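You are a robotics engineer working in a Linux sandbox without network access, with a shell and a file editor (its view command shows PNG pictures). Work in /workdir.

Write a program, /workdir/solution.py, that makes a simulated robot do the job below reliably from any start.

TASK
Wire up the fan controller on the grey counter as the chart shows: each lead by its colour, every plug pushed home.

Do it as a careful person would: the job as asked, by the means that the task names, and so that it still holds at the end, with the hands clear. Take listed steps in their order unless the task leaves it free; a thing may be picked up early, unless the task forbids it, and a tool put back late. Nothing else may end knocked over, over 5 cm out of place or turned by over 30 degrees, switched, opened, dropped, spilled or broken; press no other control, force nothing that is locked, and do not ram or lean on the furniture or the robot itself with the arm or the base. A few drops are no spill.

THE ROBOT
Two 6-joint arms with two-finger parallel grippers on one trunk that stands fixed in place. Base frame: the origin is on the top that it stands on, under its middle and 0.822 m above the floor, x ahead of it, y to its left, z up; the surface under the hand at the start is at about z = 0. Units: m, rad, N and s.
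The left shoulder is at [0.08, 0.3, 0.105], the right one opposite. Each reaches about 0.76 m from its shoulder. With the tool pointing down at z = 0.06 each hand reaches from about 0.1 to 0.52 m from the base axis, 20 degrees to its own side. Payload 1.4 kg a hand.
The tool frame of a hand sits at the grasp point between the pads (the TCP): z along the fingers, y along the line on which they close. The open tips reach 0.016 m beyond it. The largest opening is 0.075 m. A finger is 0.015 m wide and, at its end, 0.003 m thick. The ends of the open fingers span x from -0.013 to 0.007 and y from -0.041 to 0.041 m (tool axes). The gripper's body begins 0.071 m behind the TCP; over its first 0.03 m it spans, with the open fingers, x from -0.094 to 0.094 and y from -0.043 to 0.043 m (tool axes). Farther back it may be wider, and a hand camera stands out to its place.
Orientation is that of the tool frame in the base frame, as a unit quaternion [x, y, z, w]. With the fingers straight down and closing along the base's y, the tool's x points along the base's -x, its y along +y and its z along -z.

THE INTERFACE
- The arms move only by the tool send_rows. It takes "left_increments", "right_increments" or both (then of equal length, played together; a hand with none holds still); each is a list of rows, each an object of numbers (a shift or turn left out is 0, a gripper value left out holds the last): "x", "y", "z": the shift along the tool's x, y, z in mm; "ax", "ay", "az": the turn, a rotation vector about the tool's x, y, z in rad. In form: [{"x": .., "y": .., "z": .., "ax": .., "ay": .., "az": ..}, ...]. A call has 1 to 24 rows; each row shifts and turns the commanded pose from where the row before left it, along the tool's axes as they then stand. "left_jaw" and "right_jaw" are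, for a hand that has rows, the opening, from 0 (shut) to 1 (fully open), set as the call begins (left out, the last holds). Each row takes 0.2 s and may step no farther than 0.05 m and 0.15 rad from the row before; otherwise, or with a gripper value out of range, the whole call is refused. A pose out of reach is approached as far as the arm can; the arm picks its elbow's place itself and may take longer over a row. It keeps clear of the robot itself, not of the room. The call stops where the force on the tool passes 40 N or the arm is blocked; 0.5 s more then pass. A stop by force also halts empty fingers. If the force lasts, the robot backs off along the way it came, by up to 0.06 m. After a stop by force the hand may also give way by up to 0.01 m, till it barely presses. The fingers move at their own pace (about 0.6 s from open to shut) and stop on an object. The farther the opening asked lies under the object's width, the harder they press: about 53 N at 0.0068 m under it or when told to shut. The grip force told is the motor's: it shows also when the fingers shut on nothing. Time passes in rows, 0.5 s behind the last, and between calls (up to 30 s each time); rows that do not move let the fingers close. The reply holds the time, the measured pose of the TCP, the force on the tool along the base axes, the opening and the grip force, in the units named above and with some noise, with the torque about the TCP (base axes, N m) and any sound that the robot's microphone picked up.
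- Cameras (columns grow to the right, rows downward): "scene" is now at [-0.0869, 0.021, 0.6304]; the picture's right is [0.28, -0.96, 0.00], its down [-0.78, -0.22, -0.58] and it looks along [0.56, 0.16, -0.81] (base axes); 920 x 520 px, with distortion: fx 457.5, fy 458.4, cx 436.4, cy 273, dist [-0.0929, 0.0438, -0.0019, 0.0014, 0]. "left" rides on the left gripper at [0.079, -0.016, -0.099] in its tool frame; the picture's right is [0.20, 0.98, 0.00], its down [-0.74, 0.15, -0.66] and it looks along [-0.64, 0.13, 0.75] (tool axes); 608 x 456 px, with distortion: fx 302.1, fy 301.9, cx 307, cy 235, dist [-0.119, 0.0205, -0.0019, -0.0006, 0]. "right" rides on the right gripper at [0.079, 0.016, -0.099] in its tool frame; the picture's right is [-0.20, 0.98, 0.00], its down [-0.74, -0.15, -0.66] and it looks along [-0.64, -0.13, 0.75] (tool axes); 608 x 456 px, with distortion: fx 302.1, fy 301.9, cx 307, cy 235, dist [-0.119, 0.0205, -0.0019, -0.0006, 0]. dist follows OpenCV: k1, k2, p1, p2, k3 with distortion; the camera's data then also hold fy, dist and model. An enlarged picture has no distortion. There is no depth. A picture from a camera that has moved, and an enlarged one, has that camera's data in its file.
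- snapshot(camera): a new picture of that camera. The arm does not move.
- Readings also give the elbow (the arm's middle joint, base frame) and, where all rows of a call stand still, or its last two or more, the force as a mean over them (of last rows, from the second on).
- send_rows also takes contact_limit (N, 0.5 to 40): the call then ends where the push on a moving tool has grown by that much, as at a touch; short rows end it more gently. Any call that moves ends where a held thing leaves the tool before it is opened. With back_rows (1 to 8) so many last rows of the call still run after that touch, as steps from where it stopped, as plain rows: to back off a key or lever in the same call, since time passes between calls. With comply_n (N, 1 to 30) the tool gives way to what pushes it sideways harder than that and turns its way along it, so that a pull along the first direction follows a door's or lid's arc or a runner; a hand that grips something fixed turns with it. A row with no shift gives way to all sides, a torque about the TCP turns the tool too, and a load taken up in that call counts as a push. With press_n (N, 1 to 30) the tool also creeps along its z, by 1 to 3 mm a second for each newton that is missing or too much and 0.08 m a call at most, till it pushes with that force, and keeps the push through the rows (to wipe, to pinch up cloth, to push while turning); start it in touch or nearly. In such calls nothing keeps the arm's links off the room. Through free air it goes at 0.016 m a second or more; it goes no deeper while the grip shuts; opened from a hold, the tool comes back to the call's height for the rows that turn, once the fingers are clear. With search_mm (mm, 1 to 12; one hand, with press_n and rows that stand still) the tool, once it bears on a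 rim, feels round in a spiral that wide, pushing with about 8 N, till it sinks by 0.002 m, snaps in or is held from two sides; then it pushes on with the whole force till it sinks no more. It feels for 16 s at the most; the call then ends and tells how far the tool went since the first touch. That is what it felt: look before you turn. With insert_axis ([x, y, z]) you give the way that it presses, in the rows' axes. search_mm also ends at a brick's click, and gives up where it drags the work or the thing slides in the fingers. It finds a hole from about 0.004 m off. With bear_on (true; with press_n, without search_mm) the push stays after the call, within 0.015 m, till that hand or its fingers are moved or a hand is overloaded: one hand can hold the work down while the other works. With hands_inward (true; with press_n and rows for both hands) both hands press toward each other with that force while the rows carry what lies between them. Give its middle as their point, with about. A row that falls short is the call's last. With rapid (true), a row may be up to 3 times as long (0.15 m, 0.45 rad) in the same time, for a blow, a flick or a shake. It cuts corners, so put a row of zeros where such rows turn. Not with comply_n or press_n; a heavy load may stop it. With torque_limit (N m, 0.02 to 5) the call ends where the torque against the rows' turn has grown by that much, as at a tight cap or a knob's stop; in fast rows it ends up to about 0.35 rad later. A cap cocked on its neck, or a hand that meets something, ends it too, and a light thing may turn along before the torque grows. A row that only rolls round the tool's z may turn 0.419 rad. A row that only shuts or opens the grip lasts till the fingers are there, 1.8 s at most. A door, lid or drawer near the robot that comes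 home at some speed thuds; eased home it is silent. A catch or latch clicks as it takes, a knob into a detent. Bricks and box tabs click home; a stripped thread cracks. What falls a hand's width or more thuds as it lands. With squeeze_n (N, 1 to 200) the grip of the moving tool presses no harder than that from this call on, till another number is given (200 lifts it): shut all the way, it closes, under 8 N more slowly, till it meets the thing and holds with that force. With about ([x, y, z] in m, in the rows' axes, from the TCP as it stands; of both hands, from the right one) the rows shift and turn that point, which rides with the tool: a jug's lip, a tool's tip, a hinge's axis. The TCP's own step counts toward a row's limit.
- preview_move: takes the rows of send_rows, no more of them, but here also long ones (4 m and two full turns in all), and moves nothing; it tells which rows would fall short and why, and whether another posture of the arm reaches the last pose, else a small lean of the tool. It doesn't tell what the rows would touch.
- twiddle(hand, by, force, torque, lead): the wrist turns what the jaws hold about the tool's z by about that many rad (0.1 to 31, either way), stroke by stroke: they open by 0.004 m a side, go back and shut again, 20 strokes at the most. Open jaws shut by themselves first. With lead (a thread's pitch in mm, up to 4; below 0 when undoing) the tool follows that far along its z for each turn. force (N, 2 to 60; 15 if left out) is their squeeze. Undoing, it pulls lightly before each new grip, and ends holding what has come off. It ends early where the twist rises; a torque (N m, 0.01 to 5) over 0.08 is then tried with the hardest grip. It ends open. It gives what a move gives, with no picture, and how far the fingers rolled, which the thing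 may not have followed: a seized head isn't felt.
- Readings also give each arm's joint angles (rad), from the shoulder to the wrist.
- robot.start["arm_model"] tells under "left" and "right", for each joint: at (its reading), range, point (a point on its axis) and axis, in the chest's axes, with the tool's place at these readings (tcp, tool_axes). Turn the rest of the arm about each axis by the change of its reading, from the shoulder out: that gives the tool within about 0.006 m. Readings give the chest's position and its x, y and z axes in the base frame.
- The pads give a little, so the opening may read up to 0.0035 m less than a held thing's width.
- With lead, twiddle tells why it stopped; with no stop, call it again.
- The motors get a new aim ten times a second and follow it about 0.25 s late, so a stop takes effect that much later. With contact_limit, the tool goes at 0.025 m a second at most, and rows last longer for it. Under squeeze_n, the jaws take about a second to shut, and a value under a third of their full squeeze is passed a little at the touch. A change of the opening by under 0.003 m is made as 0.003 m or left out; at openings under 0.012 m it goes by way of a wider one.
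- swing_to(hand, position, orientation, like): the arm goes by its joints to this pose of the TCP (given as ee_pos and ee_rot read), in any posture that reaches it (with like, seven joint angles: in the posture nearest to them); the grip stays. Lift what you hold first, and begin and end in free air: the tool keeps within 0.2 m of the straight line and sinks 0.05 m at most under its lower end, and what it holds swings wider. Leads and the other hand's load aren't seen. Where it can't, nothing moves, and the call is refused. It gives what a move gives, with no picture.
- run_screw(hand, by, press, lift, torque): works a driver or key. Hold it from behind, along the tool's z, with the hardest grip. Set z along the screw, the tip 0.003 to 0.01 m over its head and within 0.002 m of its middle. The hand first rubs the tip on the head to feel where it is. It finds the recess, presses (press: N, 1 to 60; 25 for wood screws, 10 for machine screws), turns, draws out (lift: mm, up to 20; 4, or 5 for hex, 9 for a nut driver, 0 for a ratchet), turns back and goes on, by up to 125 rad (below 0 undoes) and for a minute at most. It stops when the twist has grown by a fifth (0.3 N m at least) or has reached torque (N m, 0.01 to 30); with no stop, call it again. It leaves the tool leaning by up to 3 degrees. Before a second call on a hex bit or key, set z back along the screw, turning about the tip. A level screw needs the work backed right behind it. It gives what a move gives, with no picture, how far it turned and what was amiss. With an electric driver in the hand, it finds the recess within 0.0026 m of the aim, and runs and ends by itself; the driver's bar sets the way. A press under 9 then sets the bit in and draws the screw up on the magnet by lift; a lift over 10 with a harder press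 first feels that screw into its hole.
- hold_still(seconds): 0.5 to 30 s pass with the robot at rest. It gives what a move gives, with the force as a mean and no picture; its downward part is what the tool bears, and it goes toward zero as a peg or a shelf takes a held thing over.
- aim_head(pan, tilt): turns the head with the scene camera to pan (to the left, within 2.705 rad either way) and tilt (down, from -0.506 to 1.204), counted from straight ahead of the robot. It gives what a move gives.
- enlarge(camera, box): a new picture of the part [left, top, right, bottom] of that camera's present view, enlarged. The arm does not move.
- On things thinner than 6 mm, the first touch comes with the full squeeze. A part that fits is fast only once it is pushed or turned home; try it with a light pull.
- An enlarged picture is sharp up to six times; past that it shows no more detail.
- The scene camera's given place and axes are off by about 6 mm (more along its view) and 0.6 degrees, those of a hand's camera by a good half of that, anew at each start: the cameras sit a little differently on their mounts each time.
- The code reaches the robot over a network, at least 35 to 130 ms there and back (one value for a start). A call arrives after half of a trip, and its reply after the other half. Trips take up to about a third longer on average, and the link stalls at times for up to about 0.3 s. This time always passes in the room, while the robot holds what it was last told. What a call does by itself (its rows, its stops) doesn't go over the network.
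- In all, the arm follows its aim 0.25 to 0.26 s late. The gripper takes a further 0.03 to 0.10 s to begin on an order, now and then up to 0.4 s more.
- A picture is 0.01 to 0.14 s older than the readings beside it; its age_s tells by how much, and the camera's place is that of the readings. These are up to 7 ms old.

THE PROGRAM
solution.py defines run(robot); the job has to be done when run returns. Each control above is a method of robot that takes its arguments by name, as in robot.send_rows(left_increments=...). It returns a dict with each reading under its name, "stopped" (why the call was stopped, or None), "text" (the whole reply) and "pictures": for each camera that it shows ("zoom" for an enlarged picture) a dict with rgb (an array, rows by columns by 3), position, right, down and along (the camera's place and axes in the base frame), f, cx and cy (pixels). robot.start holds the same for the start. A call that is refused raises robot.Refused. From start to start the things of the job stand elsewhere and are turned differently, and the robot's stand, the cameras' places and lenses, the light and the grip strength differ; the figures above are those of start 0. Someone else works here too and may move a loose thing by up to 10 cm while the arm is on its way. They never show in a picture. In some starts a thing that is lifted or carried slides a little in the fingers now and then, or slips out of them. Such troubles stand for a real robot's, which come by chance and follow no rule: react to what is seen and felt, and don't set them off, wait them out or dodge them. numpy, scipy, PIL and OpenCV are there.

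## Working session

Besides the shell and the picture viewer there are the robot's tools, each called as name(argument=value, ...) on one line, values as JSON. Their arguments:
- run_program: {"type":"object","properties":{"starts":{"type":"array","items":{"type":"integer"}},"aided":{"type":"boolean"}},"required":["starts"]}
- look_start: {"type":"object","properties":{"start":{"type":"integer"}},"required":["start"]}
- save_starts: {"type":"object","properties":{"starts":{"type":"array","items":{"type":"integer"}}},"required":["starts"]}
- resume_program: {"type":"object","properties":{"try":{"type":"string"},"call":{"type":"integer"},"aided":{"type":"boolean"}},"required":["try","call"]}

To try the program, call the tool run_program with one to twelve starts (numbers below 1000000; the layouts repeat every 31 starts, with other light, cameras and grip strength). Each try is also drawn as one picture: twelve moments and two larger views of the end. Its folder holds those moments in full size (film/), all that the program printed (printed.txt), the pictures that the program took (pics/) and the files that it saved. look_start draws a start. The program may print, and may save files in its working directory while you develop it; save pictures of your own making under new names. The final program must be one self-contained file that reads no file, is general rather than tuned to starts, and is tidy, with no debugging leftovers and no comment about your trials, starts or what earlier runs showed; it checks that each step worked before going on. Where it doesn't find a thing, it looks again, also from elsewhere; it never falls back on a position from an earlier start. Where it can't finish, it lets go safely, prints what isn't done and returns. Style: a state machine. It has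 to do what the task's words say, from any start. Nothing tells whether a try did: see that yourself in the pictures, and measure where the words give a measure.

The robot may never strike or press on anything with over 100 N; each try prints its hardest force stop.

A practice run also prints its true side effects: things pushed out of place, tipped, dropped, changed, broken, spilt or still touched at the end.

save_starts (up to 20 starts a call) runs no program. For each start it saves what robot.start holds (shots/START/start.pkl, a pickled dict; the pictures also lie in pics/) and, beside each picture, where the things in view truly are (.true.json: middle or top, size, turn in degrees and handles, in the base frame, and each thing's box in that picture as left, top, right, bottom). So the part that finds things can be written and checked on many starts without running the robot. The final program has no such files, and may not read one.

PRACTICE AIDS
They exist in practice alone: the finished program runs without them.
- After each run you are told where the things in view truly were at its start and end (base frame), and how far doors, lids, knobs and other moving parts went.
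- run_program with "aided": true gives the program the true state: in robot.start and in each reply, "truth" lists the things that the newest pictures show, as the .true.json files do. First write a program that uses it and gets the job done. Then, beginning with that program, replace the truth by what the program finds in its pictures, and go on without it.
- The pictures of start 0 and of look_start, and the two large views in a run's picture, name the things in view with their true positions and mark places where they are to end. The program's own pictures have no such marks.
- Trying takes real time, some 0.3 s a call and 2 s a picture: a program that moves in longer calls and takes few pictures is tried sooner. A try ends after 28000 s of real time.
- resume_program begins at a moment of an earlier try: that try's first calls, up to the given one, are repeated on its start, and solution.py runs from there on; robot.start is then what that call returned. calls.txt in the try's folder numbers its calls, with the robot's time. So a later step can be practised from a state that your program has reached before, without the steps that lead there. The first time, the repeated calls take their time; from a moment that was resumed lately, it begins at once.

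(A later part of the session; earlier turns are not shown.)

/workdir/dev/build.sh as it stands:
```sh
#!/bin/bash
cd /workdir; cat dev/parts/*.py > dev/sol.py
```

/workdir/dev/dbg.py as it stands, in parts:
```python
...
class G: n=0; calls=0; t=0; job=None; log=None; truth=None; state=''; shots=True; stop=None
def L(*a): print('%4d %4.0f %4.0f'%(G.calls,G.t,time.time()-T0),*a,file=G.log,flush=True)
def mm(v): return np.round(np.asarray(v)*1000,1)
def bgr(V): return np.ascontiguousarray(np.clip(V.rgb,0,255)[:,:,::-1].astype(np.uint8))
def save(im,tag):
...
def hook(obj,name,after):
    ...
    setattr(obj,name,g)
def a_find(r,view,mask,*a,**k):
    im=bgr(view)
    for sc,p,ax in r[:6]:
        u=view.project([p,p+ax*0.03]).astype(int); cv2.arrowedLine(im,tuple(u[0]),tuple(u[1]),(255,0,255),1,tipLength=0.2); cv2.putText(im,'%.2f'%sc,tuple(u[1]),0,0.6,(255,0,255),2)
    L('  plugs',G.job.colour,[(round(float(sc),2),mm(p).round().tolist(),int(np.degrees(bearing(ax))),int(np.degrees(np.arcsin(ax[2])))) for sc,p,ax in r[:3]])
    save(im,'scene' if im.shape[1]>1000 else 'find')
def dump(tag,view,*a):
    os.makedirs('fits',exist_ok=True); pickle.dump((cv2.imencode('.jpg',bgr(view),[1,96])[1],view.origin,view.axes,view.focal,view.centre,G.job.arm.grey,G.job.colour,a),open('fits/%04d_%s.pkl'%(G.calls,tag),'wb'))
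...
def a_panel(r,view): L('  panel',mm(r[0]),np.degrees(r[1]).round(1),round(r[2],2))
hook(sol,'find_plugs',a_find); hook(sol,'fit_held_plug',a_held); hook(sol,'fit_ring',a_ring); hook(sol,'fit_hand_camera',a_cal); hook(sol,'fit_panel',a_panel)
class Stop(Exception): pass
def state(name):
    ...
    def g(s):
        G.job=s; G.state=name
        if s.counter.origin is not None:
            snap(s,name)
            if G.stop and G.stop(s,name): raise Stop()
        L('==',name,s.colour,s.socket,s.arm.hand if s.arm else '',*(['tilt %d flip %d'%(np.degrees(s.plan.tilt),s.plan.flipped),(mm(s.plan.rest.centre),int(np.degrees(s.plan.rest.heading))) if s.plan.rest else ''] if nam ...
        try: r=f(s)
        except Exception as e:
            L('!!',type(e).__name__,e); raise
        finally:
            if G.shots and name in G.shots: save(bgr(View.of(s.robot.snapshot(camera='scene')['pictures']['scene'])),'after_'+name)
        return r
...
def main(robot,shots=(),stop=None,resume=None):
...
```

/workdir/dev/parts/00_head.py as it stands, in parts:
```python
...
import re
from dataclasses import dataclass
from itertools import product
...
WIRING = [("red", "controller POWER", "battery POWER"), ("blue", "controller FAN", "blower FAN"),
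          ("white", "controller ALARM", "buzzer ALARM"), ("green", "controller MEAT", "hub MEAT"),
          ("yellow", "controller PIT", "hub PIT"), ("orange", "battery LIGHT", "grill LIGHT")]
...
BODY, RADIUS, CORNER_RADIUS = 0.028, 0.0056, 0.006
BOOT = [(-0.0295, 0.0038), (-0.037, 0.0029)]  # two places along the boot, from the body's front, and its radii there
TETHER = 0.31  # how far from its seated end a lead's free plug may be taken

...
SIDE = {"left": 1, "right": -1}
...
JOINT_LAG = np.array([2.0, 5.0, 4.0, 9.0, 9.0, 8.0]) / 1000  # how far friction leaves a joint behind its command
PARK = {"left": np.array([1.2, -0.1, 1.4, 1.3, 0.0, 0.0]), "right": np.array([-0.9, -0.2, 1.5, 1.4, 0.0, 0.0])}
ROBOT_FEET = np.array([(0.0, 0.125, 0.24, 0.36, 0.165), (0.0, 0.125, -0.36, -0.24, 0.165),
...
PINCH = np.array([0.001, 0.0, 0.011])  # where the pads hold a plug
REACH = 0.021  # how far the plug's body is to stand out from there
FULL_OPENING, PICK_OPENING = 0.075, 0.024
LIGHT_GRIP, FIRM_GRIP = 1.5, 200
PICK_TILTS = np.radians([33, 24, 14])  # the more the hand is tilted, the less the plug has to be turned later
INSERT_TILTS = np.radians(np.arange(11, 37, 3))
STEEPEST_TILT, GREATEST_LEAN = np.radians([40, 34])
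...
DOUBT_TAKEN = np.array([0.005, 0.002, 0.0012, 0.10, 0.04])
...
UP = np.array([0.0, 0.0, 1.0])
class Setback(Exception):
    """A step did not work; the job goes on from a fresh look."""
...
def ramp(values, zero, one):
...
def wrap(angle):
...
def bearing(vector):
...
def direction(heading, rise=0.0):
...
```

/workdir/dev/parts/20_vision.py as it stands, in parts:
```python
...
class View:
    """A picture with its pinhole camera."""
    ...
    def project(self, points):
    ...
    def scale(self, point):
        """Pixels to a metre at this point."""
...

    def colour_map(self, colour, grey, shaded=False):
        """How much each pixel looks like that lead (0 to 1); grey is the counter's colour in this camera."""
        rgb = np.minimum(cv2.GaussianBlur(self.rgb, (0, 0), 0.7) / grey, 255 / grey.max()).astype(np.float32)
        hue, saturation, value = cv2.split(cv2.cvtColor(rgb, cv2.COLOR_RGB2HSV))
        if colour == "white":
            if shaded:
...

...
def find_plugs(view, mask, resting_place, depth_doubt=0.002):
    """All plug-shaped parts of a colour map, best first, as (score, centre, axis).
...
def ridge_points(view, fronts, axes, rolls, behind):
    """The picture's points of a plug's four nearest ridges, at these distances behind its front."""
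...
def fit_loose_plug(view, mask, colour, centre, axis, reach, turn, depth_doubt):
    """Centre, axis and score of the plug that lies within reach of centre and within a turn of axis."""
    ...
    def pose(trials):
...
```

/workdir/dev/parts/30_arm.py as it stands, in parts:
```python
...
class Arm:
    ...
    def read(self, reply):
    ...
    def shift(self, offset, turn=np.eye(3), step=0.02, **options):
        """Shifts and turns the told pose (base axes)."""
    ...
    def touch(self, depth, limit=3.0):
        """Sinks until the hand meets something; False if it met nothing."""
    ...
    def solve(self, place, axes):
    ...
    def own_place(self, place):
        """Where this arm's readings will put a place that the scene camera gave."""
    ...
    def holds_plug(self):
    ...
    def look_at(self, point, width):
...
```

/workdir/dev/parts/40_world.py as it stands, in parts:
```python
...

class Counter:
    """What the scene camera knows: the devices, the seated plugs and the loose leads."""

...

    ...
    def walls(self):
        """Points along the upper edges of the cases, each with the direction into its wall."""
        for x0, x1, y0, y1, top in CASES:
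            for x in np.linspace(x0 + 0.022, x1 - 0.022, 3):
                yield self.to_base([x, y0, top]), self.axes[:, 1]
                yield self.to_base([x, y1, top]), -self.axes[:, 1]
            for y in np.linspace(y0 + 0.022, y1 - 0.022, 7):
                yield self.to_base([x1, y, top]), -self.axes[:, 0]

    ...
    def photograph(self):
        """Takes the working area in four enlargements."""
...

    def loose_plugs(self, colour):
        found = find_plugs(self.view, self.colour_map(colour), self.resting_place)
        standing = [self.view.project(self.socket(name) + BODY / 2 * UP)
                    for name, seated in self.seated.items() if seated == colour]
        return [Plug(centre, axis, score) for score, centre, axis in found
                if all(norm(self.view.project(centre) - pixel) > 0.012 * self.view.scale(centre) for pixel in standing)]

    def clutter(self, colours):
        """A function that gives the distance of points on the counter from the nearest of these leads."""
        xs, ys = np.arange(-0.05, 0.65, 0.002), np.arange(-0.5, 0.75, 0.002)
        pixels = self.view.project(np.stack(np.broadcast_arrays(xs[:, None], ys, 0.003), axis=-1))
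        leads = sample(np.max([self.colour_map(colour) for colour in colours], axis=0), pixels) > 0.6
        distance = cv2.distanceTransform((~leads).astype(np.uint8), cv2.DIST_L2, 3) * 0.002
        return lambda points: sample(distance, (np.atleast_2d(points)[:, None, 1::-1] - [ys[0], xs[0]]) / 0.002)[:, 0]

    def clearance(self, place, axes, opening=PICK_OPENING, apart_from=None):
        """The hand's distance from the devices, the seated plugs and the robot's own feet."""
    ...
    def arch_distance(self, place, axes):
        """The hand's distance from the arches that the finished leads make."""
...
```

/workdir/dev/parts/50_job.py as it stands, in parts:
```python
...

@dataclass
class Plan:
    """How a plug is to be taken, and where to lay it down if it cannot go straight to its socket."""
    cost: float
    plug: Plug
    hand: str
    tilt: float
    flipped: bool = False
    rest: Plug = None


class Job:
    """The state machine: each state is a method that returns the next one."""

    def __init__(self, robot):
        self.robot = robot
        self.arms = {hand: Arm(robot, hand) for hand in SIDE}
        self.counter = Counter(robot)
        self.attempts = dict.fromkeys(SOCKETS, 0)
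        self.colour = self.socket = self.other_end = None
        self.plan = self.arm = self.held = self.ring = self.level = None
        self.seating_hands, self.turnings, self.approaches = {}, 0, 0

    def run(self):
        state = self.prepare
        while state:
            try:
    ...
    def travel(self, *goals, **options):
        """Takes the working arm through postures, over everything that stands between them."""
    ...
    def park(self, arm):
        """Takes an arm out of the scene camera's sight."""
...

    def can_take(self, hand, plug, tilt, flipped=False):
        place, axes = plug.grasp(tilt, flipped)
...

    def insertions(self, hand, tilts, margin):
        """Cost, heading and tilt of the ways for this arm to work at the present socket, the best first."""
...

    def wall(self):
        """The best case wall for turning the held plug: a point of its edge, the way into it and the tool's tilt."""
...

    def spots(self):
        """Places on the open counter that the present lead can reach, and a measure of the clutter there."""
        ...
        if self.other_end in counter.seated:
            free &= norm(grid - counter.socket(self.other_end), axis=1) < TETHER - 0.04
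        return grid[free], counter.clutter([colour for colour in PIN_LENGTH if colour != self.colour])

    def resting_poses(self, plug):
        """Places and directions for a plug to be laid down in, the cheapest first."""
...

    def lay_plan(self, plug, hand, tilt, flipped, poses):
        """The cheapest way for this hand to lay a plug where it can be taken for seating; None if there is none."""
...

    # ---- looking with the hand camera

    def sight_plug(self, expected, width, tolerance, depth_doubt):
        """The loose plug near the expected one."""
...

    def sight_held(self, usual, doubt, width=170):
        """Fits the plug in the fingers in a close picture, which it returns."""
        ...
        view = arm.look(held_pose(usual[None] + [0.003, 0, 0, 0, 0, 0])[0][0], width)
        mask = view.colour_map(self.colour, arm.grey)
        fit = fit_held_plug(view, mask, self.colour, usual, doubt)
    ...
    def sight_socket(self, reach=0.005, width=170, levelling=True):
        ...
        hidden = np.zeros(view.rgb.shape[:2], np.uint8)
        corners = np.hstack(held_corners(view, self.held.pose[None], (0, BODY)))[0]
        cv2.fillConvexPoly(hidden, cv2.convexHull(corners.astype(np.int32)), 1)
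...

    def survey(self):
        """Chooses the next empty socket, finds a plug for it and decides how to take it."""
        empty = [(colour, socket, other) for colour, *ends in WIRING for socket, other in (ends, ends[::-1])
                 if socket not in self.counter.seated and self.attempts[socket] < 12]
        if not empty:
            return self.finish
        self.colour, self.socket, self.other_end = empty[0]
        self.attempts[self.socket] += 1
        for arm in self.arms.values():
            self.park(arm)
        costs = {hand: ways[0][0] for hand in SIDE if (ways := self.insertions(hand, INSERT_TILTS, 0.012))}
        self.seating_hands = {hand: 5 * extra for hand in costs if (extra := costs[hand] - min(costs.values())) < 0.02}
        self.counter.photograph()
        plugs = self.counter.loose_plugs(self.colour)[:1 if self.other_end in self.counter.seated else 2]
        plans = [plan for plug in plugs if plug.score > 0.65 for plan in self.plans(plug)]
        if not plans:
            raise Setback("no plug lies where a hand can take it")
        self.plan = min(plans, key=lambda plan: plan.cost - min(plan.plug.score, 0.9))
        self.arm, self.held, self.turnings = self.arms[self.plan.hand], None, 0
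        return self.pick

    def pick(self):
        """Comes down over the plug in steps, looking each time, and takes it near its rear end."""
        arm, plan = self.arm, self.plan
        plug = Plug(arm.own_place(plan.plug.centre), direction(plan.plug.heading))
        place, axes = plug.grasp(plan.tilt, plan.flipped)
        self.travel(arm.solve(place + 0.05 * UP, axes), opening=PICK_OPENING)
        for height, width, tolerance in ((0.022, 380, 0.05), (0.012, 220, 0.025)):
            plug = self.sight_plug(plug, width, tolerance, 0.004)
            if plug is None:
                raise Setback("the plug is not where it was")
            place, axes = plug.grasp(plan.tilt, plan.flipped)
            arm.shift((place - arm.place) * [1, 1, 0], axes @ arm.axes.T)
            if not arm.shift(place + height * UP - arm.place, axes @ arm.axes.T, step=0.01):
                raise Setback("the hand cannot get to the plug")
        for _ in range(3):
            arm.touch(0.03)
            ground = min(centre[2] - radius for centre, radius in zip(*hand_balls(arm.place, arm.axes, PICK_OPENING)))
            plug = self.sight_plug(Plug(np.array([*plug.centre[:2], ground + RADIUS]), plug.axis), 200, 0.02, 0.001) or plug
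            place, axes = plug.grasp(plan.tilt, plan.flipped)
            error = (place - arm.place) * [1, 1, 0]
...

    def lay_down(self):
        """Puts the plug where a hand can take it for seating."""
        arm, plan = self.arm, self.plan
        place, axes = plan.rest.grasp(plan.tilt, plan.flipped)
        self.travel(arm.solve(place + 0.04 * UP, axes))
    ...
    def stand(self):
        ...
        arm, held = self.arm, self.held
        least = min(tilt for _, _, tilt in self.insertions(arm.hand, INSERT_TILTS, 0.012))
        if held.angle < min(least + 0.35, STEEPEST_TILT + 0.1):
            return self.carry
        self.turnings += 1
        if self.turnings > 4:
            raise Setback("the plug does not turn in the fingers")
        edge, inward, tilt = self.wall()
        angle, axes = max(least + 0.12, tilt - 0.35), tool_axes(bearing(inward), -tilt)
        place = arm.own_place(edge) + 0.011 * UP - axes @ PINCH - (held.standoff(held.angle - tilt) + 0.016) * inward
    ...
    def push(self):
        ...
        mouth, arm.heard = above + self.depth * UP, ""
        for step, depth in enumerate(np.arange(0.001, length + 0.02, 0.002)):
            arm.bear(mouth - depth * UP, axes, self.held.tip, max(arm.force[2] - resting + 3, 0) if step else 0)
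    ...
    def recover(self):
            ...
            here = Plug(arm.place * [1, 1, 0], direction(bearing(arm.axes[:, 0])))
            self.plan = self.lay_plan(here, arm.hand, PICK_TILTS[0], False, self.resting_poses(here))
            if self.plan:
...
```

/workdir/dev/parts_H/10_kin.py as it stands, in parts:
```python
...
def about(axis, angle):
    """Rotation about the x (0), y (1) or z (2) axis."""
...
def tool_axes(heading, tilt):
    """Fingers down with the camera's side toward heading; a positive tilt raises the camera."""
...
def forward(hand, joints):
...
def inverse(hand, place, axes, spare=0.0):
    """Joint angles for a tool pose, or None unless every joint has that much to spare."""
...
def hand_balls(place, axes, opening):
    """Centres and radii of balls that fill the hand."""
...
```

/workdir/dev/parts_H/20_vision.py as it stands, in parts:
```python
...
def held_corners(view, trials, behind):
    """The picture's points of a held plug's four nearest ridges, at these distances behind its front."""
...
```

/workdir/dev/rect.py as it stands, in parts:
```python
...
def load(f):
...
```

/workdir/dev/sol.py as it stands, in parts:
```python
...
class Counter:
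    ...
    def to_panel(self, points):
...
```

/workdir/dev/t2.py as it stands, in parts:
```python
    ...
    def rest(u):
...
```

View /workdir/view/m0.png

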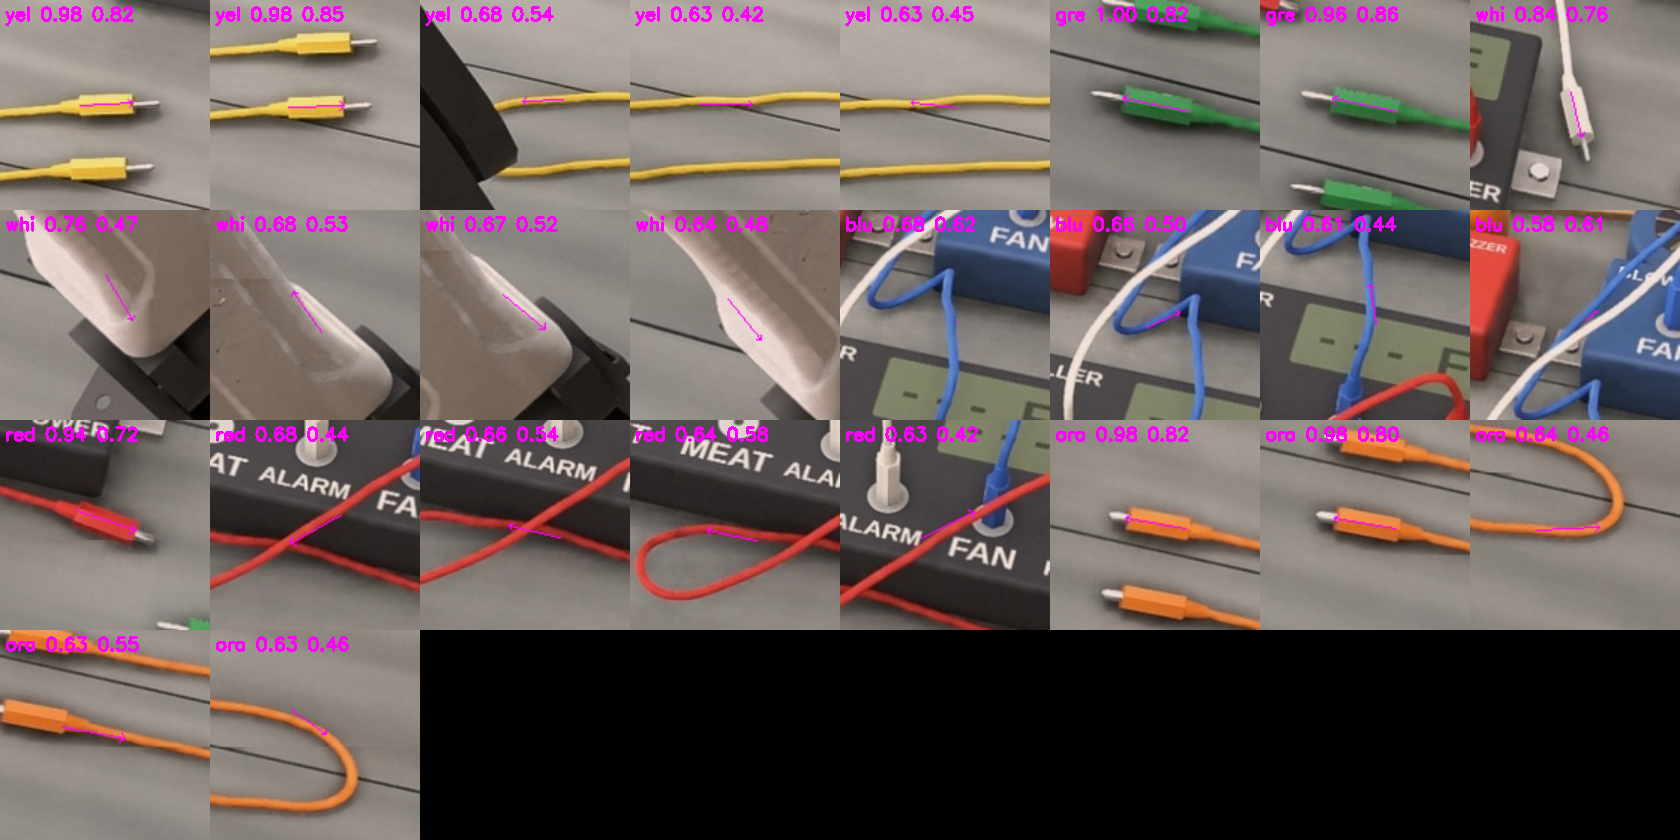

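View /workdir/view/m1.png

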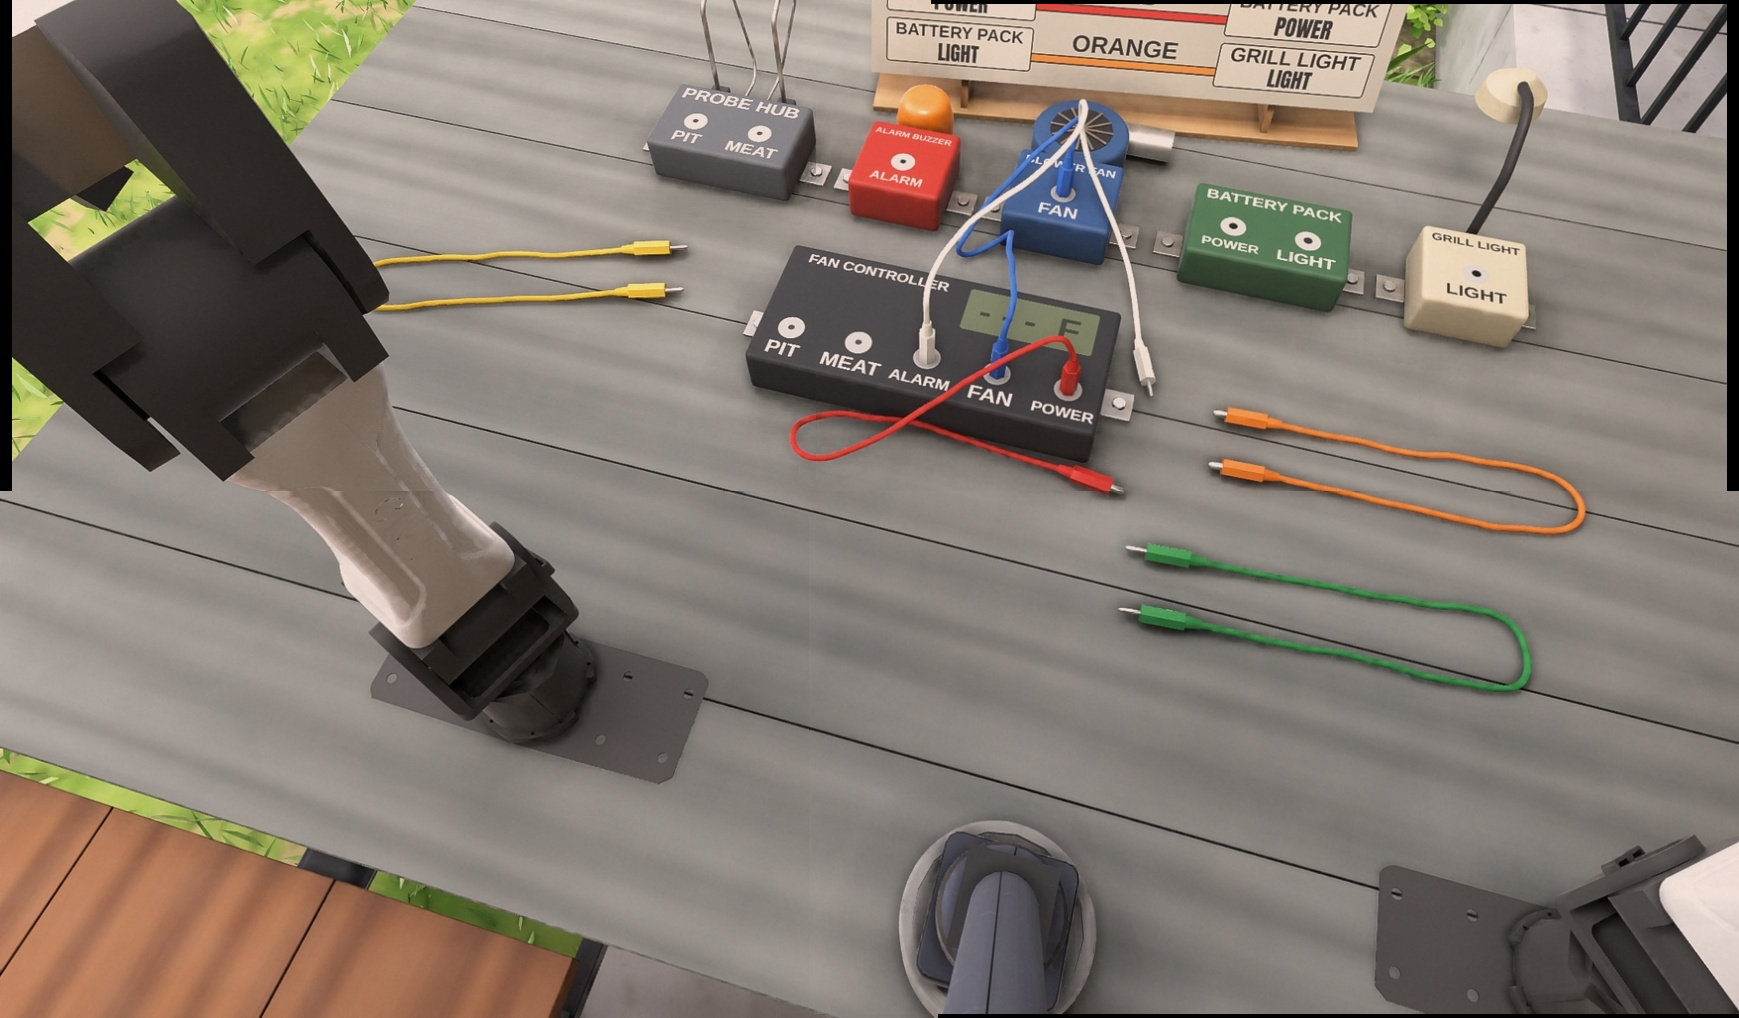

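```bash
cd /workdir && python - <<'E'
import re
def sub(f,a,b,n=1):
    s=open(f).read(); assert s.count(a)>=1,(f,a); open(f,'w').write(s.replace(a,b) if n==0 else s.replace(a,b,n))
def between(f,a,b,new):
    s=open(f).read(); i=s.index(a); j=s.index(b,i); open(f,'w').write(s[:i]+new+s[j:])
H,K,V,A,W,J=['dev/parts/'+n for n in ('00_head.py','10_kin.py','20_vision.py','30_arm.py','40_world.py','50_job.py')]
sub(H,'PICK_TILTS = np.radians([33, 24, 14])  # the more the hand is tilted, the less the plug has to be turned later',
 'PICK_ANGLES = np.radians([35, 46, 57, 66, 76])  # between the fingers and a plug as it is taken\nPICK_ROLLS = (0, 0.25, -0.25)')
sub(H,'np.array([1.2, -0.1, 1.4, 1.3, 0.0, 0.0])','np.array([1.45, 0.25, 1.1, 1.3, 0.0, 0.0])')
sub(H,'TETHER = 0.31','TETHER = 0.35')
sub(V,'''    def colour_map(self, colour''','''    def around(self, point, half):
        """The part of the picture within half pixels of a point."""
        left, top = corner = np.maximum(self.project(point).astype(int) - half, 0)
        return View(self.rgb[top:top + 2 * half, left:left + 2 * half], self.origin, self.axes, self.focal,
                    self.centre - corner)

    def colour_map(self, colour''')
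between(W,'@dataclass\nclass Plug','class Counter','''@dataclass
class Grip:
    """A hand's way to take a plug: tilted along it, rolled round it, the pin toward the camera's side unless flipped."""
    hand: str
    tilt: float
    roll: float = 0.0
    flipped: bool = False


class Plug:
    """A loose plug: the middle of its body, where its pin points and how far that dips."""

    def __init__(self, centre, axis, score=1.0):
        self.centre, self.heading, self.score = centre, bearing(axis), score
        self.dip = np.arcsin(-axis[2]) if axis[2] < -0.42 else 0.0
        self.axis = direction(self.heading, -self.dip)

    def grasp(self, grip):
        """The tool pose that takes it."""
        axes = tool_axes(self.heading + np.pi * grip.flipped, grip.tilt)
        axes = Rotation.from_rotvec(grip.roll * direction(self.heading)).as_matrix() @ axes
        pinch = self.centre - self.axis * (0 if grip.flipped else REACH - BODY / 2)
        return pinch - axes @ PINCH, axes


''')
between(W,'    def loose_plugs','    def clutter','''    def loose_plugs(self, colour):
        """The plugs of that colour that are in no socket, judged by their outline and their edges; the likeliest first."""
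        view, plugs = self.view, []
        standing = [view.project(self.socket(name) + BODY / 2 * UP)
                    for name, seated in self.seated.items() if seated == colour]
        for outline, centre, axis in find_plugs(view, self.colour_map(colour), self.resting_place)[:6]:
            if all(norm(view.project(centre) - pixel) > 0.012 * view.scale(centre) for pixel in standing):
                part = view.around(centre, 80)
                centre, axis, score = fit_loose_plug(part, part.colour_map(colour, self.grey, True), colour,
                                                     centre, axis, 0.006, 0.3, 0.003)
                plugs.append(Plug(centre, axis, (outline + score) / 2))
        return sorted(plugs, key=lambda plug: -plug.score)

''')
sub(J,'''    hand: str
    tilt: float
    flipped: bool = False
    rest: Plug = None''','''    grip: Grip
    rest: Plug = None''')
sub(J,'self.seating_hands, self.turnings, self.approaches = {}, 0, 0','self.seating, self.failures, self.turnings, self.approaches = {}, [], 0, 0')
between(J,'    def can_take','    def insertions','''    def awkwardness(self, plug, grip):
        """What it costs to work at a plug with this grip; infinite where the hand cannot get there."""
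        place, axes = plug.grasp(grip)
        if any(inverse(grip.hand, place + shift, axes, 0.07) is None for shift in (0, 0.04 * UP, -0.06 * axes[:, 2])):
            return np.inf
        room = self.counter.clearance(place + 0.002 * UP, axes)
        return 70 * max(0.004 - room, 0) + 0.2 * abs(grip.roll) if room > -0.008 else np.inf

''')
between(J,'    def wall(self)','    def spots','''    def least_angle(self, hand):
        """The least angle between fingers and plug with which this arm can work at the present socket."""
        return min(tilt for _, _, tilt in self.insertions(hand, INSERT_TILTS, 0.012))

    def wall(self, hand, angle):
        """The best case wall for turning a plug held at that angle: a point of its edge, the way in and the tool's tilt."""
        counter, options = self.counter, []
        socket = counter.socket(self.socket)
        least = np.clip(angle - GREATEST_LEAN, INSERT_TILTS[1], STEEPEST_TILT)
        for (edge, inward), tilt in product(counter.walls(), np.linspace(least, STEEPEST_TILT, 4)):
            axes = tool_axes(bearing(inward), -tilt)
            start, end = (edge + 0.012 * UP + along * inward - axes @ PINCH for along in (-0.04, 0))
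            tether = norm(edge - counter.socket(self.other_end)) if self.other_end in counter.seated else 0
            if (tether > TETHER or any(inverse(hand, place, axes, 0.1) is None for place in (start, start + 0.035 * UP, end))
                    or min(counter.clearance(place + 0.01 * UP, axes, 0.012) for place in (start, end)) < 0.01):
                continue
            detour = norm(edge - self.arms[hand].place) + 2 * norm(edge - socket) + 0.3 * ramp(tether, TETHER - 0.07, TETHER)
            options.append((detour + 0.5 * tilt - 8 * min(counter.arch_distance(end, axes), 0.03), edge, inward, tilt))
        return min(options, key=lambda option: option[0])[1:] if options else None

    def seating_grips(self):
        """The cost of each hand and angle of grip from which a plug can be brought into the present socket."""
        costs = {hand: ways[0][0] for hand in SIDE if (ways := self.insertions(hand, INSERT_TILTS, 0.012))}
        grips = {(hand, angle): 5 * (costs[hand] - min(costs.values())) + 0.3 * angle
                 for hand in costs for angle in PICK_ANGLES if self.wall(hand, angle)}
        return {grip: cost for grip, cost in grips.items() if cost < min(grips.values()) + 0.35}

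''')
sub(J,'< TETHER - 0.04','< TETHER - 0.08')
between(J,'    def lay_plan','    # ---- looking with','''    def lay_plan(self, plug, grip, poses):
        """The cheapest way to lay a plug, held in this grip, where it can be taken for seating; None if there is none."""
        def ready(rest):
            return any(all(self.awkwardness(Plug(rest.centre, direction(rest.heading + turn)), Grip(hand, np.pi / 2 - angle)) == 0
                           for turn in (0, 0.3, -0.3)) for hand, angle in self.seating if 0.9 < angle < 1.2)

        return next((Plan(0.8 + cost, plug, grip, rest) for cost, rest in poses
                     if self.awkwardness(rest, replace(grip, roll=0)) == 0 and ready(rest)), None)

    def plans(self, plug):
        """Ways to get this plug into a hand that can seat it; what has failed at this place costs more."""
        def effort(grip):
            return self.awkwardness(plug, grip) + sum(
                0.15 + 0.25 * (grip.hand == other.hand and grip.flipped == other.flipped) + 0.3 * (grip == other)
                for centre, other in self.failures if norm(centre - plug.centre) < 0.015)

        found = [Plan(cost + effort(grip := Grip(hand, tilt, roll)), plug, grip)
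                 for (hand, angle), cost in self.seating.items() for roll in PICK_ROLLS
                 if abs(tilt := np.pi / 2 - plug.dip - angle) < 0.6]
        if all(plan.cost > 0.9 for plan in found):
            poses = self.resting_poses(plug)
            for hand, flipped in product(SIDE, (False, True)):
                grip = min((Grip(hand, tilt, roll, flipped) for tilt in np.radians([0, 15, -15, 30, -30])
                            for roll in PICK_ROLLS), key=effort)
                if effort(grip) < np.inf and (plan := self.lay_plan(plug, grip, poses)):
                    found.append(replace(plan, cost=plan.cost + effort(grip)))
        return [plan for plan in found if plan.cost < np.inf]

''')
sub(H,'from dataclasses import dataclass','from dataclasses import dataclass, replace')
between(J,'    def sight_plug','    def sight_held','''    def sight_plug(self, expected, width, reach, depth_doubt):
        """The loose plug within reach of the expected one."""
        view = self.arm.look_at(expected.centre, width)
        return Plug(*fit_loose_plug(view, view.colour_map(self.colour, self.arm.grey, True), self.colour,
                                    expected.centre, expected.axis, reach, 0.45, depth_doubt))

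''')
sub(J,'mask = view.colour_map(self.colour, arm.grey)','mask = view.colour_map(self.colour, arm.grey, True)')
sub(J,'held_corners(view, self.held.pose[None], (0, BODY))','ridge_points(view, self.held.front[None], self.held.axis[None], self.held.pose[5:], (0, BODY))')
between(J,'    def survey','    def lay_down','''    def survey(self):
        """Chooses the next empty socket, finds a plug for it and decides how to take it."""
        empty = [(colour, socket, other) for colour, *ends in WIRING for socket, other in (ends, ends[::-1])
                 if socket not in self.counter.seated and self.attempts[socket] < 12]
        if not empty:
            return self.finish
        self.colour, self.socket, self.other_end = min(empty, key=lambda entry: self.attempts[entry[1]] // 6)
        self.attempts[self.socket] += 1
        for arm in self.arms.values():
            self.park(arm)
        self.seating = self.seating_grips()
        self.counter.photograph()
        plugs = self.counter.loose_plugs(self.colour)[:3]
        plans = [plan for plug in plugs if plug.score > max(plugs[0].score - 0.15, 0.62) for plan in self.plans(plug)]
        if not plans:
            raise Setback("no plug lies where a hand can take it")
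        self.plan = min(plans, key=lambda plan: plan.cost - 6 * min(plan.plug.score, 0.8))
        self.arm, self.held, self.turnings = self.arms[self.plan.grip.hand], None, 0
        return self.pick

    def pick(self):
        """Comes down over the plug in steps, looking each time, and takes it near its rear end."""
        arm, plan, grip = self.arm, self.plan, self.plan.grip
        self.failures.append((plan.plug.centre, grip))
        plug = Plug(arm.own_place(plan.plug.centre), plan.plug.axis)
        place, axes = plug.grasp(grip)
        self.travel(arm.solve(place - 0.06 * axes[:, 2], axes), opening=PICK_OPENING)
        for height, width, reach in ((0.022, 380, 0.035), (0.012, 220, 0.016)):
            plug = self.sight_plug(plug, width, reach, 0.004)
            if plug.score < 0.5:
                raise Setback("the plug is not where it was")
            place, axes = plug.grasp(grip)
            arm.shift((place - arm.place) * [1, 1, 0], axes @ arm.axes.T)
            if not arm.shift(place + height * UP - arm.place, axes @ arm.axes.T, step=0.01):
                raise Setback("the hand cannot get to the plug")
        for _ in range(3):
            arm.touch(arm.place[2] - place[2] + (0 if plug.dip else 0.018))
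            if not plug.dip:
                ground = min(centre[2] - radius for centre, radius in zip(*hand_balls(arm.place, arm.axes, PICK_OPENING)))
                plug.centre[2] = ground + RADIUS
            seen = self.sight_plug(plug, 200, 0.012, 0.002)
            plug = seen if seen.score > 0.55 else plug
            place, axes = plug.grasp(grip)
            error = place - arm.place
            if (abs(error @ plug.axis) < 0.003 and norm(error[:2]) < 0.005 and abs(error[2]) < 0.006
                    and abs(axes[:, 1] @ arm.axes[:, 0]) < 0.2):
                break
            arm.shift(0.012 * UP)
            arm.shift((place - arm.place) * [1, 1, 0], about(2, wrap(bearing(axes[:, 1]) - bearing(arm.axes[:, 1]))))
        arm.grip(0, squeeze_n=FIRM_GRIP)
        if not arm.holds_plug():
            raise Setback("the fingers missed the plug")
        offset = plug.centre - plan.plug.centre
        if norm(offset) < 0.03:
            arm.offsets.append((plan.plug.centre, offset))
        arm.shift(0.04 * UP, step=0.01)
        if plan.rest:
            return self.lay_down
        self.sight_held(np.array([REACH - 0.002, -0.002, 0, np.pi / 2 - grip.tilt - plug.dip, 0, 0]), DOUBT_TAKEN)
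        return self.stand

''')
sub(J,'plan.rest.grasp(plan.tilt, plan.flipped)','plan.rest.grasp(replace(plan.grip, roll=0))')
sub(J,"least = min(tilt for _, _, tilt in self.insertions(arm.hand, INSERT_TILTS, 0.012))\n        if held.angle","""if not (0.011 < held.reach < 0.029 and abs(held.pose[1]) < 0.008):
            raise Setback("the plug sits badly in the fingers")
        least = self.least_angle(arm.hand)
        if held.angle""")
sub(J,'''        if self.turnings > 4:
            raise Setback("the plug does not turn in the fingers")
        edge, inward, tilt = self.wall()
''','''        wall = self.wall(arm.hand, held.angle)
        if self.turnings > 4 or not wall:
            raise Setback("the plug cannot be stood up in the fingers")
        edge, inward, tilt = wall
''')
sub(J,'self.lay_plan(here, arm.hand, PICK_TILTS[0], False, self.resting_poses(here))','self.lay_plan(here, Grip(arm.hand, 0.55), self.resting_poses(here))')
sub(J,'length + 0.02, 0.002','length + 0.024, 0.002')
D='dev/dbg.py'
sub(D,"'tilt %d flip %d'%(np.degrees(s.plan.tilt),s.plan.flipped)","'at',mm(s.plan.plug.centre).round(),'cost %.2f tilt %d roll %d flip %d'%(s.plan.cost,np.degrees(s.plan.grip.tilt),np.degrees(s.plan.grip.roll),s.plan.grip.flipped)")
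between(D,'def a_find','def dump','''def desc(p): return (round(float(p.score),2),mm(p.centre).round().astype(int).tolist(),int(np.degrees(p.heading)),int(np.degrees(p.dip)))
def arrow(im,view,p):
    u=view.project([p.centre-p.axis*BODY/2,p.centre+p.axis*BODY/2]).astype(int); cv2.arrowedLine(im,tuple(u[0]),tuple(u[1]),(255,0,255),1,tipLength=0.2); cv2.putText(im,'%.2f'%p.score,tuple(u[1]+[15,0]),0,0.6,(255,0,255),2)
def a_loose(r,c,colour,*a,**k):
    im=bgr(c.view)
    for p in r[:4]: arrow(im,c.view,p)
    L('  plugs',colour,[desc(p) for p in r[:3]]); save(im,'scene')
def a_fit(r,view,mask,colour,*a,**k):
    if G.state in('survey','search'): return
    dump('loose',view,a,r); p=Plug(*r); im=bgr(view); arrow(im,view,p); L('  seen',desc(p),'rise %d'%np.degrees(np.arcsin(r[1][2])),'moved',mm(r[0]-a[0])); save(im,'find')
''')
sub(D,"hook(sol,'find_plugs',a_find);","hook(Counter,'loose_plugs',a_loose); hook(sol,'fit_loose_plug',a_fit);")
E
sh dev/build.sh; cat /tmp/t.py | head -40; cat > /tmp/t10.py <<'E'
import sys; sys.path.insert(0,'/workdir/dev')
from fits import *
import time
print(forward('left',PARK['left'])[0])
class R: start=pickle.load(open('/workdir/shots/0/start.pkl','rb'))
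j=Job(R); c=j.counter
for o in ((.338,.13),(.349,.236),(.32,.225),(.287,.13),(.349,.123),(.33,.19)):
    c.origin=np.array([*o,0]); c.axes=np.eye(3); c.seated={}; out=[]
    for col,*ends in WIRING:
        for s,e in (ends,ends[::-1]):
            j.colour,j.socket,j.other_end=col,s,e; t=time.time(); g=j.seating_grips()
            out.append(s[:3]+s.split()[1][:2]+':'+'/'.join(h[0]+''.join(str(int(np.degrees(a)+.1)//10) for hh,a in g if hh==h) for h in SIDE if any(hh==h for hh,a in g))); c.seated[s]=col
    print(o,' '.join(out),round(time.time()-t,2))
E
python /tmp/t10.py
```

```text
import sys,time; sys.path.insert(0,'/workdir/dev')
from sol import *
import sol
class A: pass
for o in ((0.347,0.13),(0.345,0.178),(0.343,0.234)):
    j=Job.__new__(Job); j.counter=Counter(None); j.counter.origin=np.array([*o,0]); j.counter.axes=np.eye(3); print(o)
    for col,*ends in WIRING:
        for s,oth in (ends,ends[::-1]):
            j.colour,j.socket,j.other_end=col,s,oth; out=[]
            for hand in SIDE:
                W=j.insertions(hand,INSERT_TILTS,0.012); w=W[0] if W else None
                if w is None: continue
                j.arm=A(); j.arm.hand=hand; j.arm.place=np.array([0.22,0.1*SIDE[hand],0.05]); ws=[]
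                for ang in (57,76):
                    j.held=Held(col,np.array([0.02,-0.002,0,np.radians(ang),0,0]),1)
                    try: e,i,t=j.wall(); ws.append('%s%d t%d'%((j.counter.to_panel(e)[:2]*1000).astype(int).tolist(),np.degrees(bearing(i)),np.degrees(t)))
                    except Setback: ws.append('X')
                out.append('%s %.0f h%d t%d %s'%(hand[0],w[0]*1000,np.degrees(w[1]),np.degrees(min(x[2] for x in W)),' '.join(ws)))
            print(' ',s[-11:],' | '.join(out)); j.counter.seated[s]=col
[0.11 0.68 0.24]
(0.338, 0.13) conPO:l34567/r34567 batPO:r34567 conFA:l34567/r34567 bloFA:l34567 conAL:l34567/r3456 buzAL:l34567 conME:l34567/r3456 hubME:l34567 conPI:l34567 hubPI:l34567 batLI:r3456 griLI:r3456 0.21
(0.349, 0.236) conPO:l34567 batPO:l34567 conFA:l34567 bloFA:l34567 conAL:l34567 buzAL:l34567 conME:l34567 hubME:l34567 conPI:l34567 hubPI:l34567 batLI:l34567 griLI: 0.13
(0.32, 0.225) conPO:l34567/r3456 batPO:l34567/r3456 conFA:l34567/r3456 bloFA:l34567 conAL:l34567 buzAL:l34567 conME:l34567 hubME:l34567 conPI:l34567 hubPI:l34567 batLI:l34567/r3456 griLI:r3456 0.16
(0.287, 0.13) conPO:l34567/r34567 batPO:l34567/r34567 conFA:l34567/r34567 bloFA:l34567/r34567 conAL:l34567/r34567 buzAL:l34567 conME:l34567/r3456 hubME:l34567 conPI:l34567 hubPI:l34567 batLI:r3456 griLI:r3456 0.22
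(0.349, 0.123) conPO:l34567/r34567 batPO:r34567 conFA:l34567/r34567 bloFA:l34567 conAL:l34567/r3456 buzAL:l34567 conME:l34567/r3456 hubME:l34567 conPI:l34567 hubPI:l34567 batLI:r3456 griLI:r3456 0.17
(0.33, 0.19) conPO:l34567/r34567 batPO:l34567/r3456 conFA:l34567/r3456 bloFA:l34567 conAL:l34567/r3456 buzAL:l34567 conME:l34567 hubME:l34567 conPI:l34567 hubPI:l34567 batLI:r3456 griLI:r3456 0.16
```

```bash
cd /workdir && cat > /tmp/t11.py <<'E'
import sys; sys.path.insert(0,'/workdir/dev')
from fits import *
class R: start=pickle.load(open('/workdir/shots/0/start.pkl','rb'))
j=Job(R); c=j.counter
for o in ((.349,.236),(.343,.234),(.349,.19)):
    c.origin=np.array([*o,0]); c.axes=np.eye(3); c.seated={s:'red' for s in SOCKETS if s!='grill LIGHT'}
    j.colour,j.socket,j.other_end='orange','grill LIGHT','battery LIGHT'
    for h in SIDE:
        W=j.insertions(h,INSERT_TILTS,0.012); print(o,h,[(int(np.degrees(a)),int(np.degrees(b))) for _,a,b in W[:6]])
    for edge,inward in c.walls():
        r=[]
        for tilt in np.radians([15,23,32,40]):
            axes=tool_axes(bearing(inward),-tilt); start,end=(edge+0.012*UP+al*inward-axes@PINCH for al in (-0.04,0))
            ik=all(inverse('right',p,axes,0.1) is not None for p in (start,start+.035*UP,end)); cl=min(c.clearance(p+0.01*UP,axes,0.012) for p in (start,end))
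            r.append('%d'%(cl*1000) if ik else '-')
        if any(x!='-' for x in r) and o[1]>.235: print('  ',(c.to_panel(edge)[:2]*1000).round(),int(np.degrees(bearing(inward))),r,'teth %.2f'%norm(edge-c.socket('battery LIGHT')))
E
python /tmp/t11.py
```

```text
(0.349, 0.236) left []
(0.349, 0.236) right [(-171, 35), (-171, 32), (-183, 35), (-183, 32), (-171, 29), (-160, 35)]
   [ 171. -331.] -90 ['-', '-', '-', '8'] teth 0.08
   [ 222. -383.] -180 ['-', '-', '-', '-17'] teth 0.14
   [ 222. -378.] -180 ['-', '-', '-', '-15'] teth 0.14
   [ 222. -373.] -180 ['-', '-', '-', '-11'] teth 0.13
   [ 222. -368.] -180 ['-', '-', '-', '-11'] teth 0.13
   [ 222. -363.] -180 ['-', '-', '-', '-11'] teth 0.12
   [ 222. -358.] -180 ['-', '-', '-', '-15'] teth 0.12
   [ 222. -353.] -180 ['-', '-', '-', '-17'] teth 0.11
(0.343, 0.234) left []
(0.343, 0.234) right [(-171, 35), (-171, 32), (-114, 23), (-183, 35), (-183, 32), (-171, 29)]
(0.349, 0.19) left []
(0.349, 0.19) right [(-177, 35), (-177, 32), (-177, 29), (-119, 20), (-177, 26), (-165, 35)]
```

```bash
cd /workdir && cat > dev/ed.py <<'E'
H,K,V,A,W,J=['/workdir/dev/parts/'+n for n in ('00_head.py','10_kin.py','20_vision.py','30_arm.py','40_world.py','50_job.py')]; D='/workdir/dev/dbg.py'
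def sub(f,a,b,n=1):
    s=open(f).read(); assert s.count(a)>=1,(f,a); open(f,'w').write(s.replace(a,b) if n==0 else s.replace(a,b,n))
def between(f,a,b,new):
    s=open(f).read(); i=s.index(a); j=s.index(b,i); open(f,'w').write(s[:i]+new+s[j:])
E
python - <<'E'
import sys; sys.path.insert(0,'dev')
from ed import *
sub(W,'np.linspace(x0 + 0.022, x1 - 0.022, 3)','np.linspace(x0 + 0.019, x1 - 0.019, 3)')
sub(W,'np.linspace(y0 + 0.022, y1 - 0.022, 7)','np.linspace(y0 + 0.019, y1 - 0.019, int((y1 - y0) / 0.024))')
between(J,'    def wall(self, hand','    def seating_grips','''    def wall(self, hand, angle):
        """The best case wall for turning a plug held at that angle: a point of its edge, the way in and the tool's tilt."""
        counter, options = self.counter, []
        socket = counter.socket(self.socket)
        tilts = np.linspace(np.clip(angle - GREATEST_LEAN, INSERT_TILTS[1], STEEPEST_TILT), STEEPEST_TILT, 4)
        for (edge, normal), tilt, skew in product(counter.walls(), np.unique(tilts), (0, 0.3, -0.3)):
            inward = direction(bearing(normal) + skew)
            axes = tool_axes(bearing(inward), -tilt)
            start, end = (edge + 0.012 * UP + along * inward - axes @ PINCH for along in (-0.04, 0))
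            tether = norm(edge - counter.socket(self.other_end)) if self.other_end in counter.seated else 0
            if tether > TETHER or any(inverse(hand, place, axes, 0.08) is None for place in (start, start + 0.035 * UP, end)):
                continue
            room = min(counter.clearance(place + 0.01 * UP, axes, 0.012) for place in (start, end))
            if room > 0.004:
                detour = norm(edge - self.arms[hand].place) + 2 * norm(edge - socket)
                risk = (2 * abs(skew) + 0.3 * ramp(tether, TETHER - 0.07, TETHER) + ramp(room, 0.011, 0.004)
                        - 8 * min(counter.arch_distance(end, axes), 0.03))
                options.append((detour + risk + 0.5 * tilt, edge, inward, tilt))
        return min(options, key=lambda option: option[0])[1:] if options else None

''')
E
sh dev/build.sh; python /tmp/t10.py; cat > solution.py <<'E'
import sys; sys.path.insert(0,'/workdir/dev')
import dbg
def run(robot): dbg.main(robot,shots=('release',),stop=lambda j,n:sum(j.attempts.values())>=32)
E
```

```text
[0.11 0.68 0.24]
(0.338, 0.13) conPO:l34567/r34567 batPO:r34567 conFA:l34567/r34567 bloFA:l34567 conAL:l34567/r34567 buzAL:l34567 conME:l34567/r34567 hubME:l34567 conPI:l34567 hubPI:l34567 batLI:r34567 griLI:r34567 0.32
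(0.349, 0.236) conPO:l34567/r34567 batPO:l34567 conFA:l34567/r345 bloFA:l34567 conAL:l34567 buzAL:l34567 conME:l34567 hubME:l34567 conPI:l34567 hubPI:l34567 batLI:l34567/r34567 griLI:r34567 0.2
(0.32, 0.225) conPO:l34567/r34567 batPO:l34567/r34567 conFA:l34567/r3456 bloFA:l34567 conAL:l34567 buzAL:l34567 conME:l34567 hubME:l34567 conPI:l34567 hubPI:l34567 batLI:l34567/r34567 griLI:r34567 0.25
(0.287, 0.13) conPO:l34567/r34567 batPO:l34567/r34567 conFA:l34567/r34567 bloFA:l34567/r34567 conAL:l34567/r34567 buzAL:l34567 conME:l34567/r34567 hubME:l34567 conPI:l34567 hubPI:l34567 batLI:r34567 griLI:r34567 0.55
(0.349, 0.123) conPO:l34567/r34567 batPO:r34567 conFA:l34567/r34567 bloFA:l34567 conAL:l34567/r34567 buzAL:l34567 conME:l34567/r34567 hubME:l34567 conPI:l34567 hubPI:l34567 batLI:r34567 griLI:r34567 0.32
(0.33, 0.19) conPO:l34567/r34567 batPO:l34567/r34567 conFA:l34567/r34567 bloFA:l34567 conAL:l34567/r3456 buzAL:l34567 conME:l34567 hubME:l34567 conPI:l34567 hubPI:l34567 batLI:r34567 griLI:r34567 0.34
```

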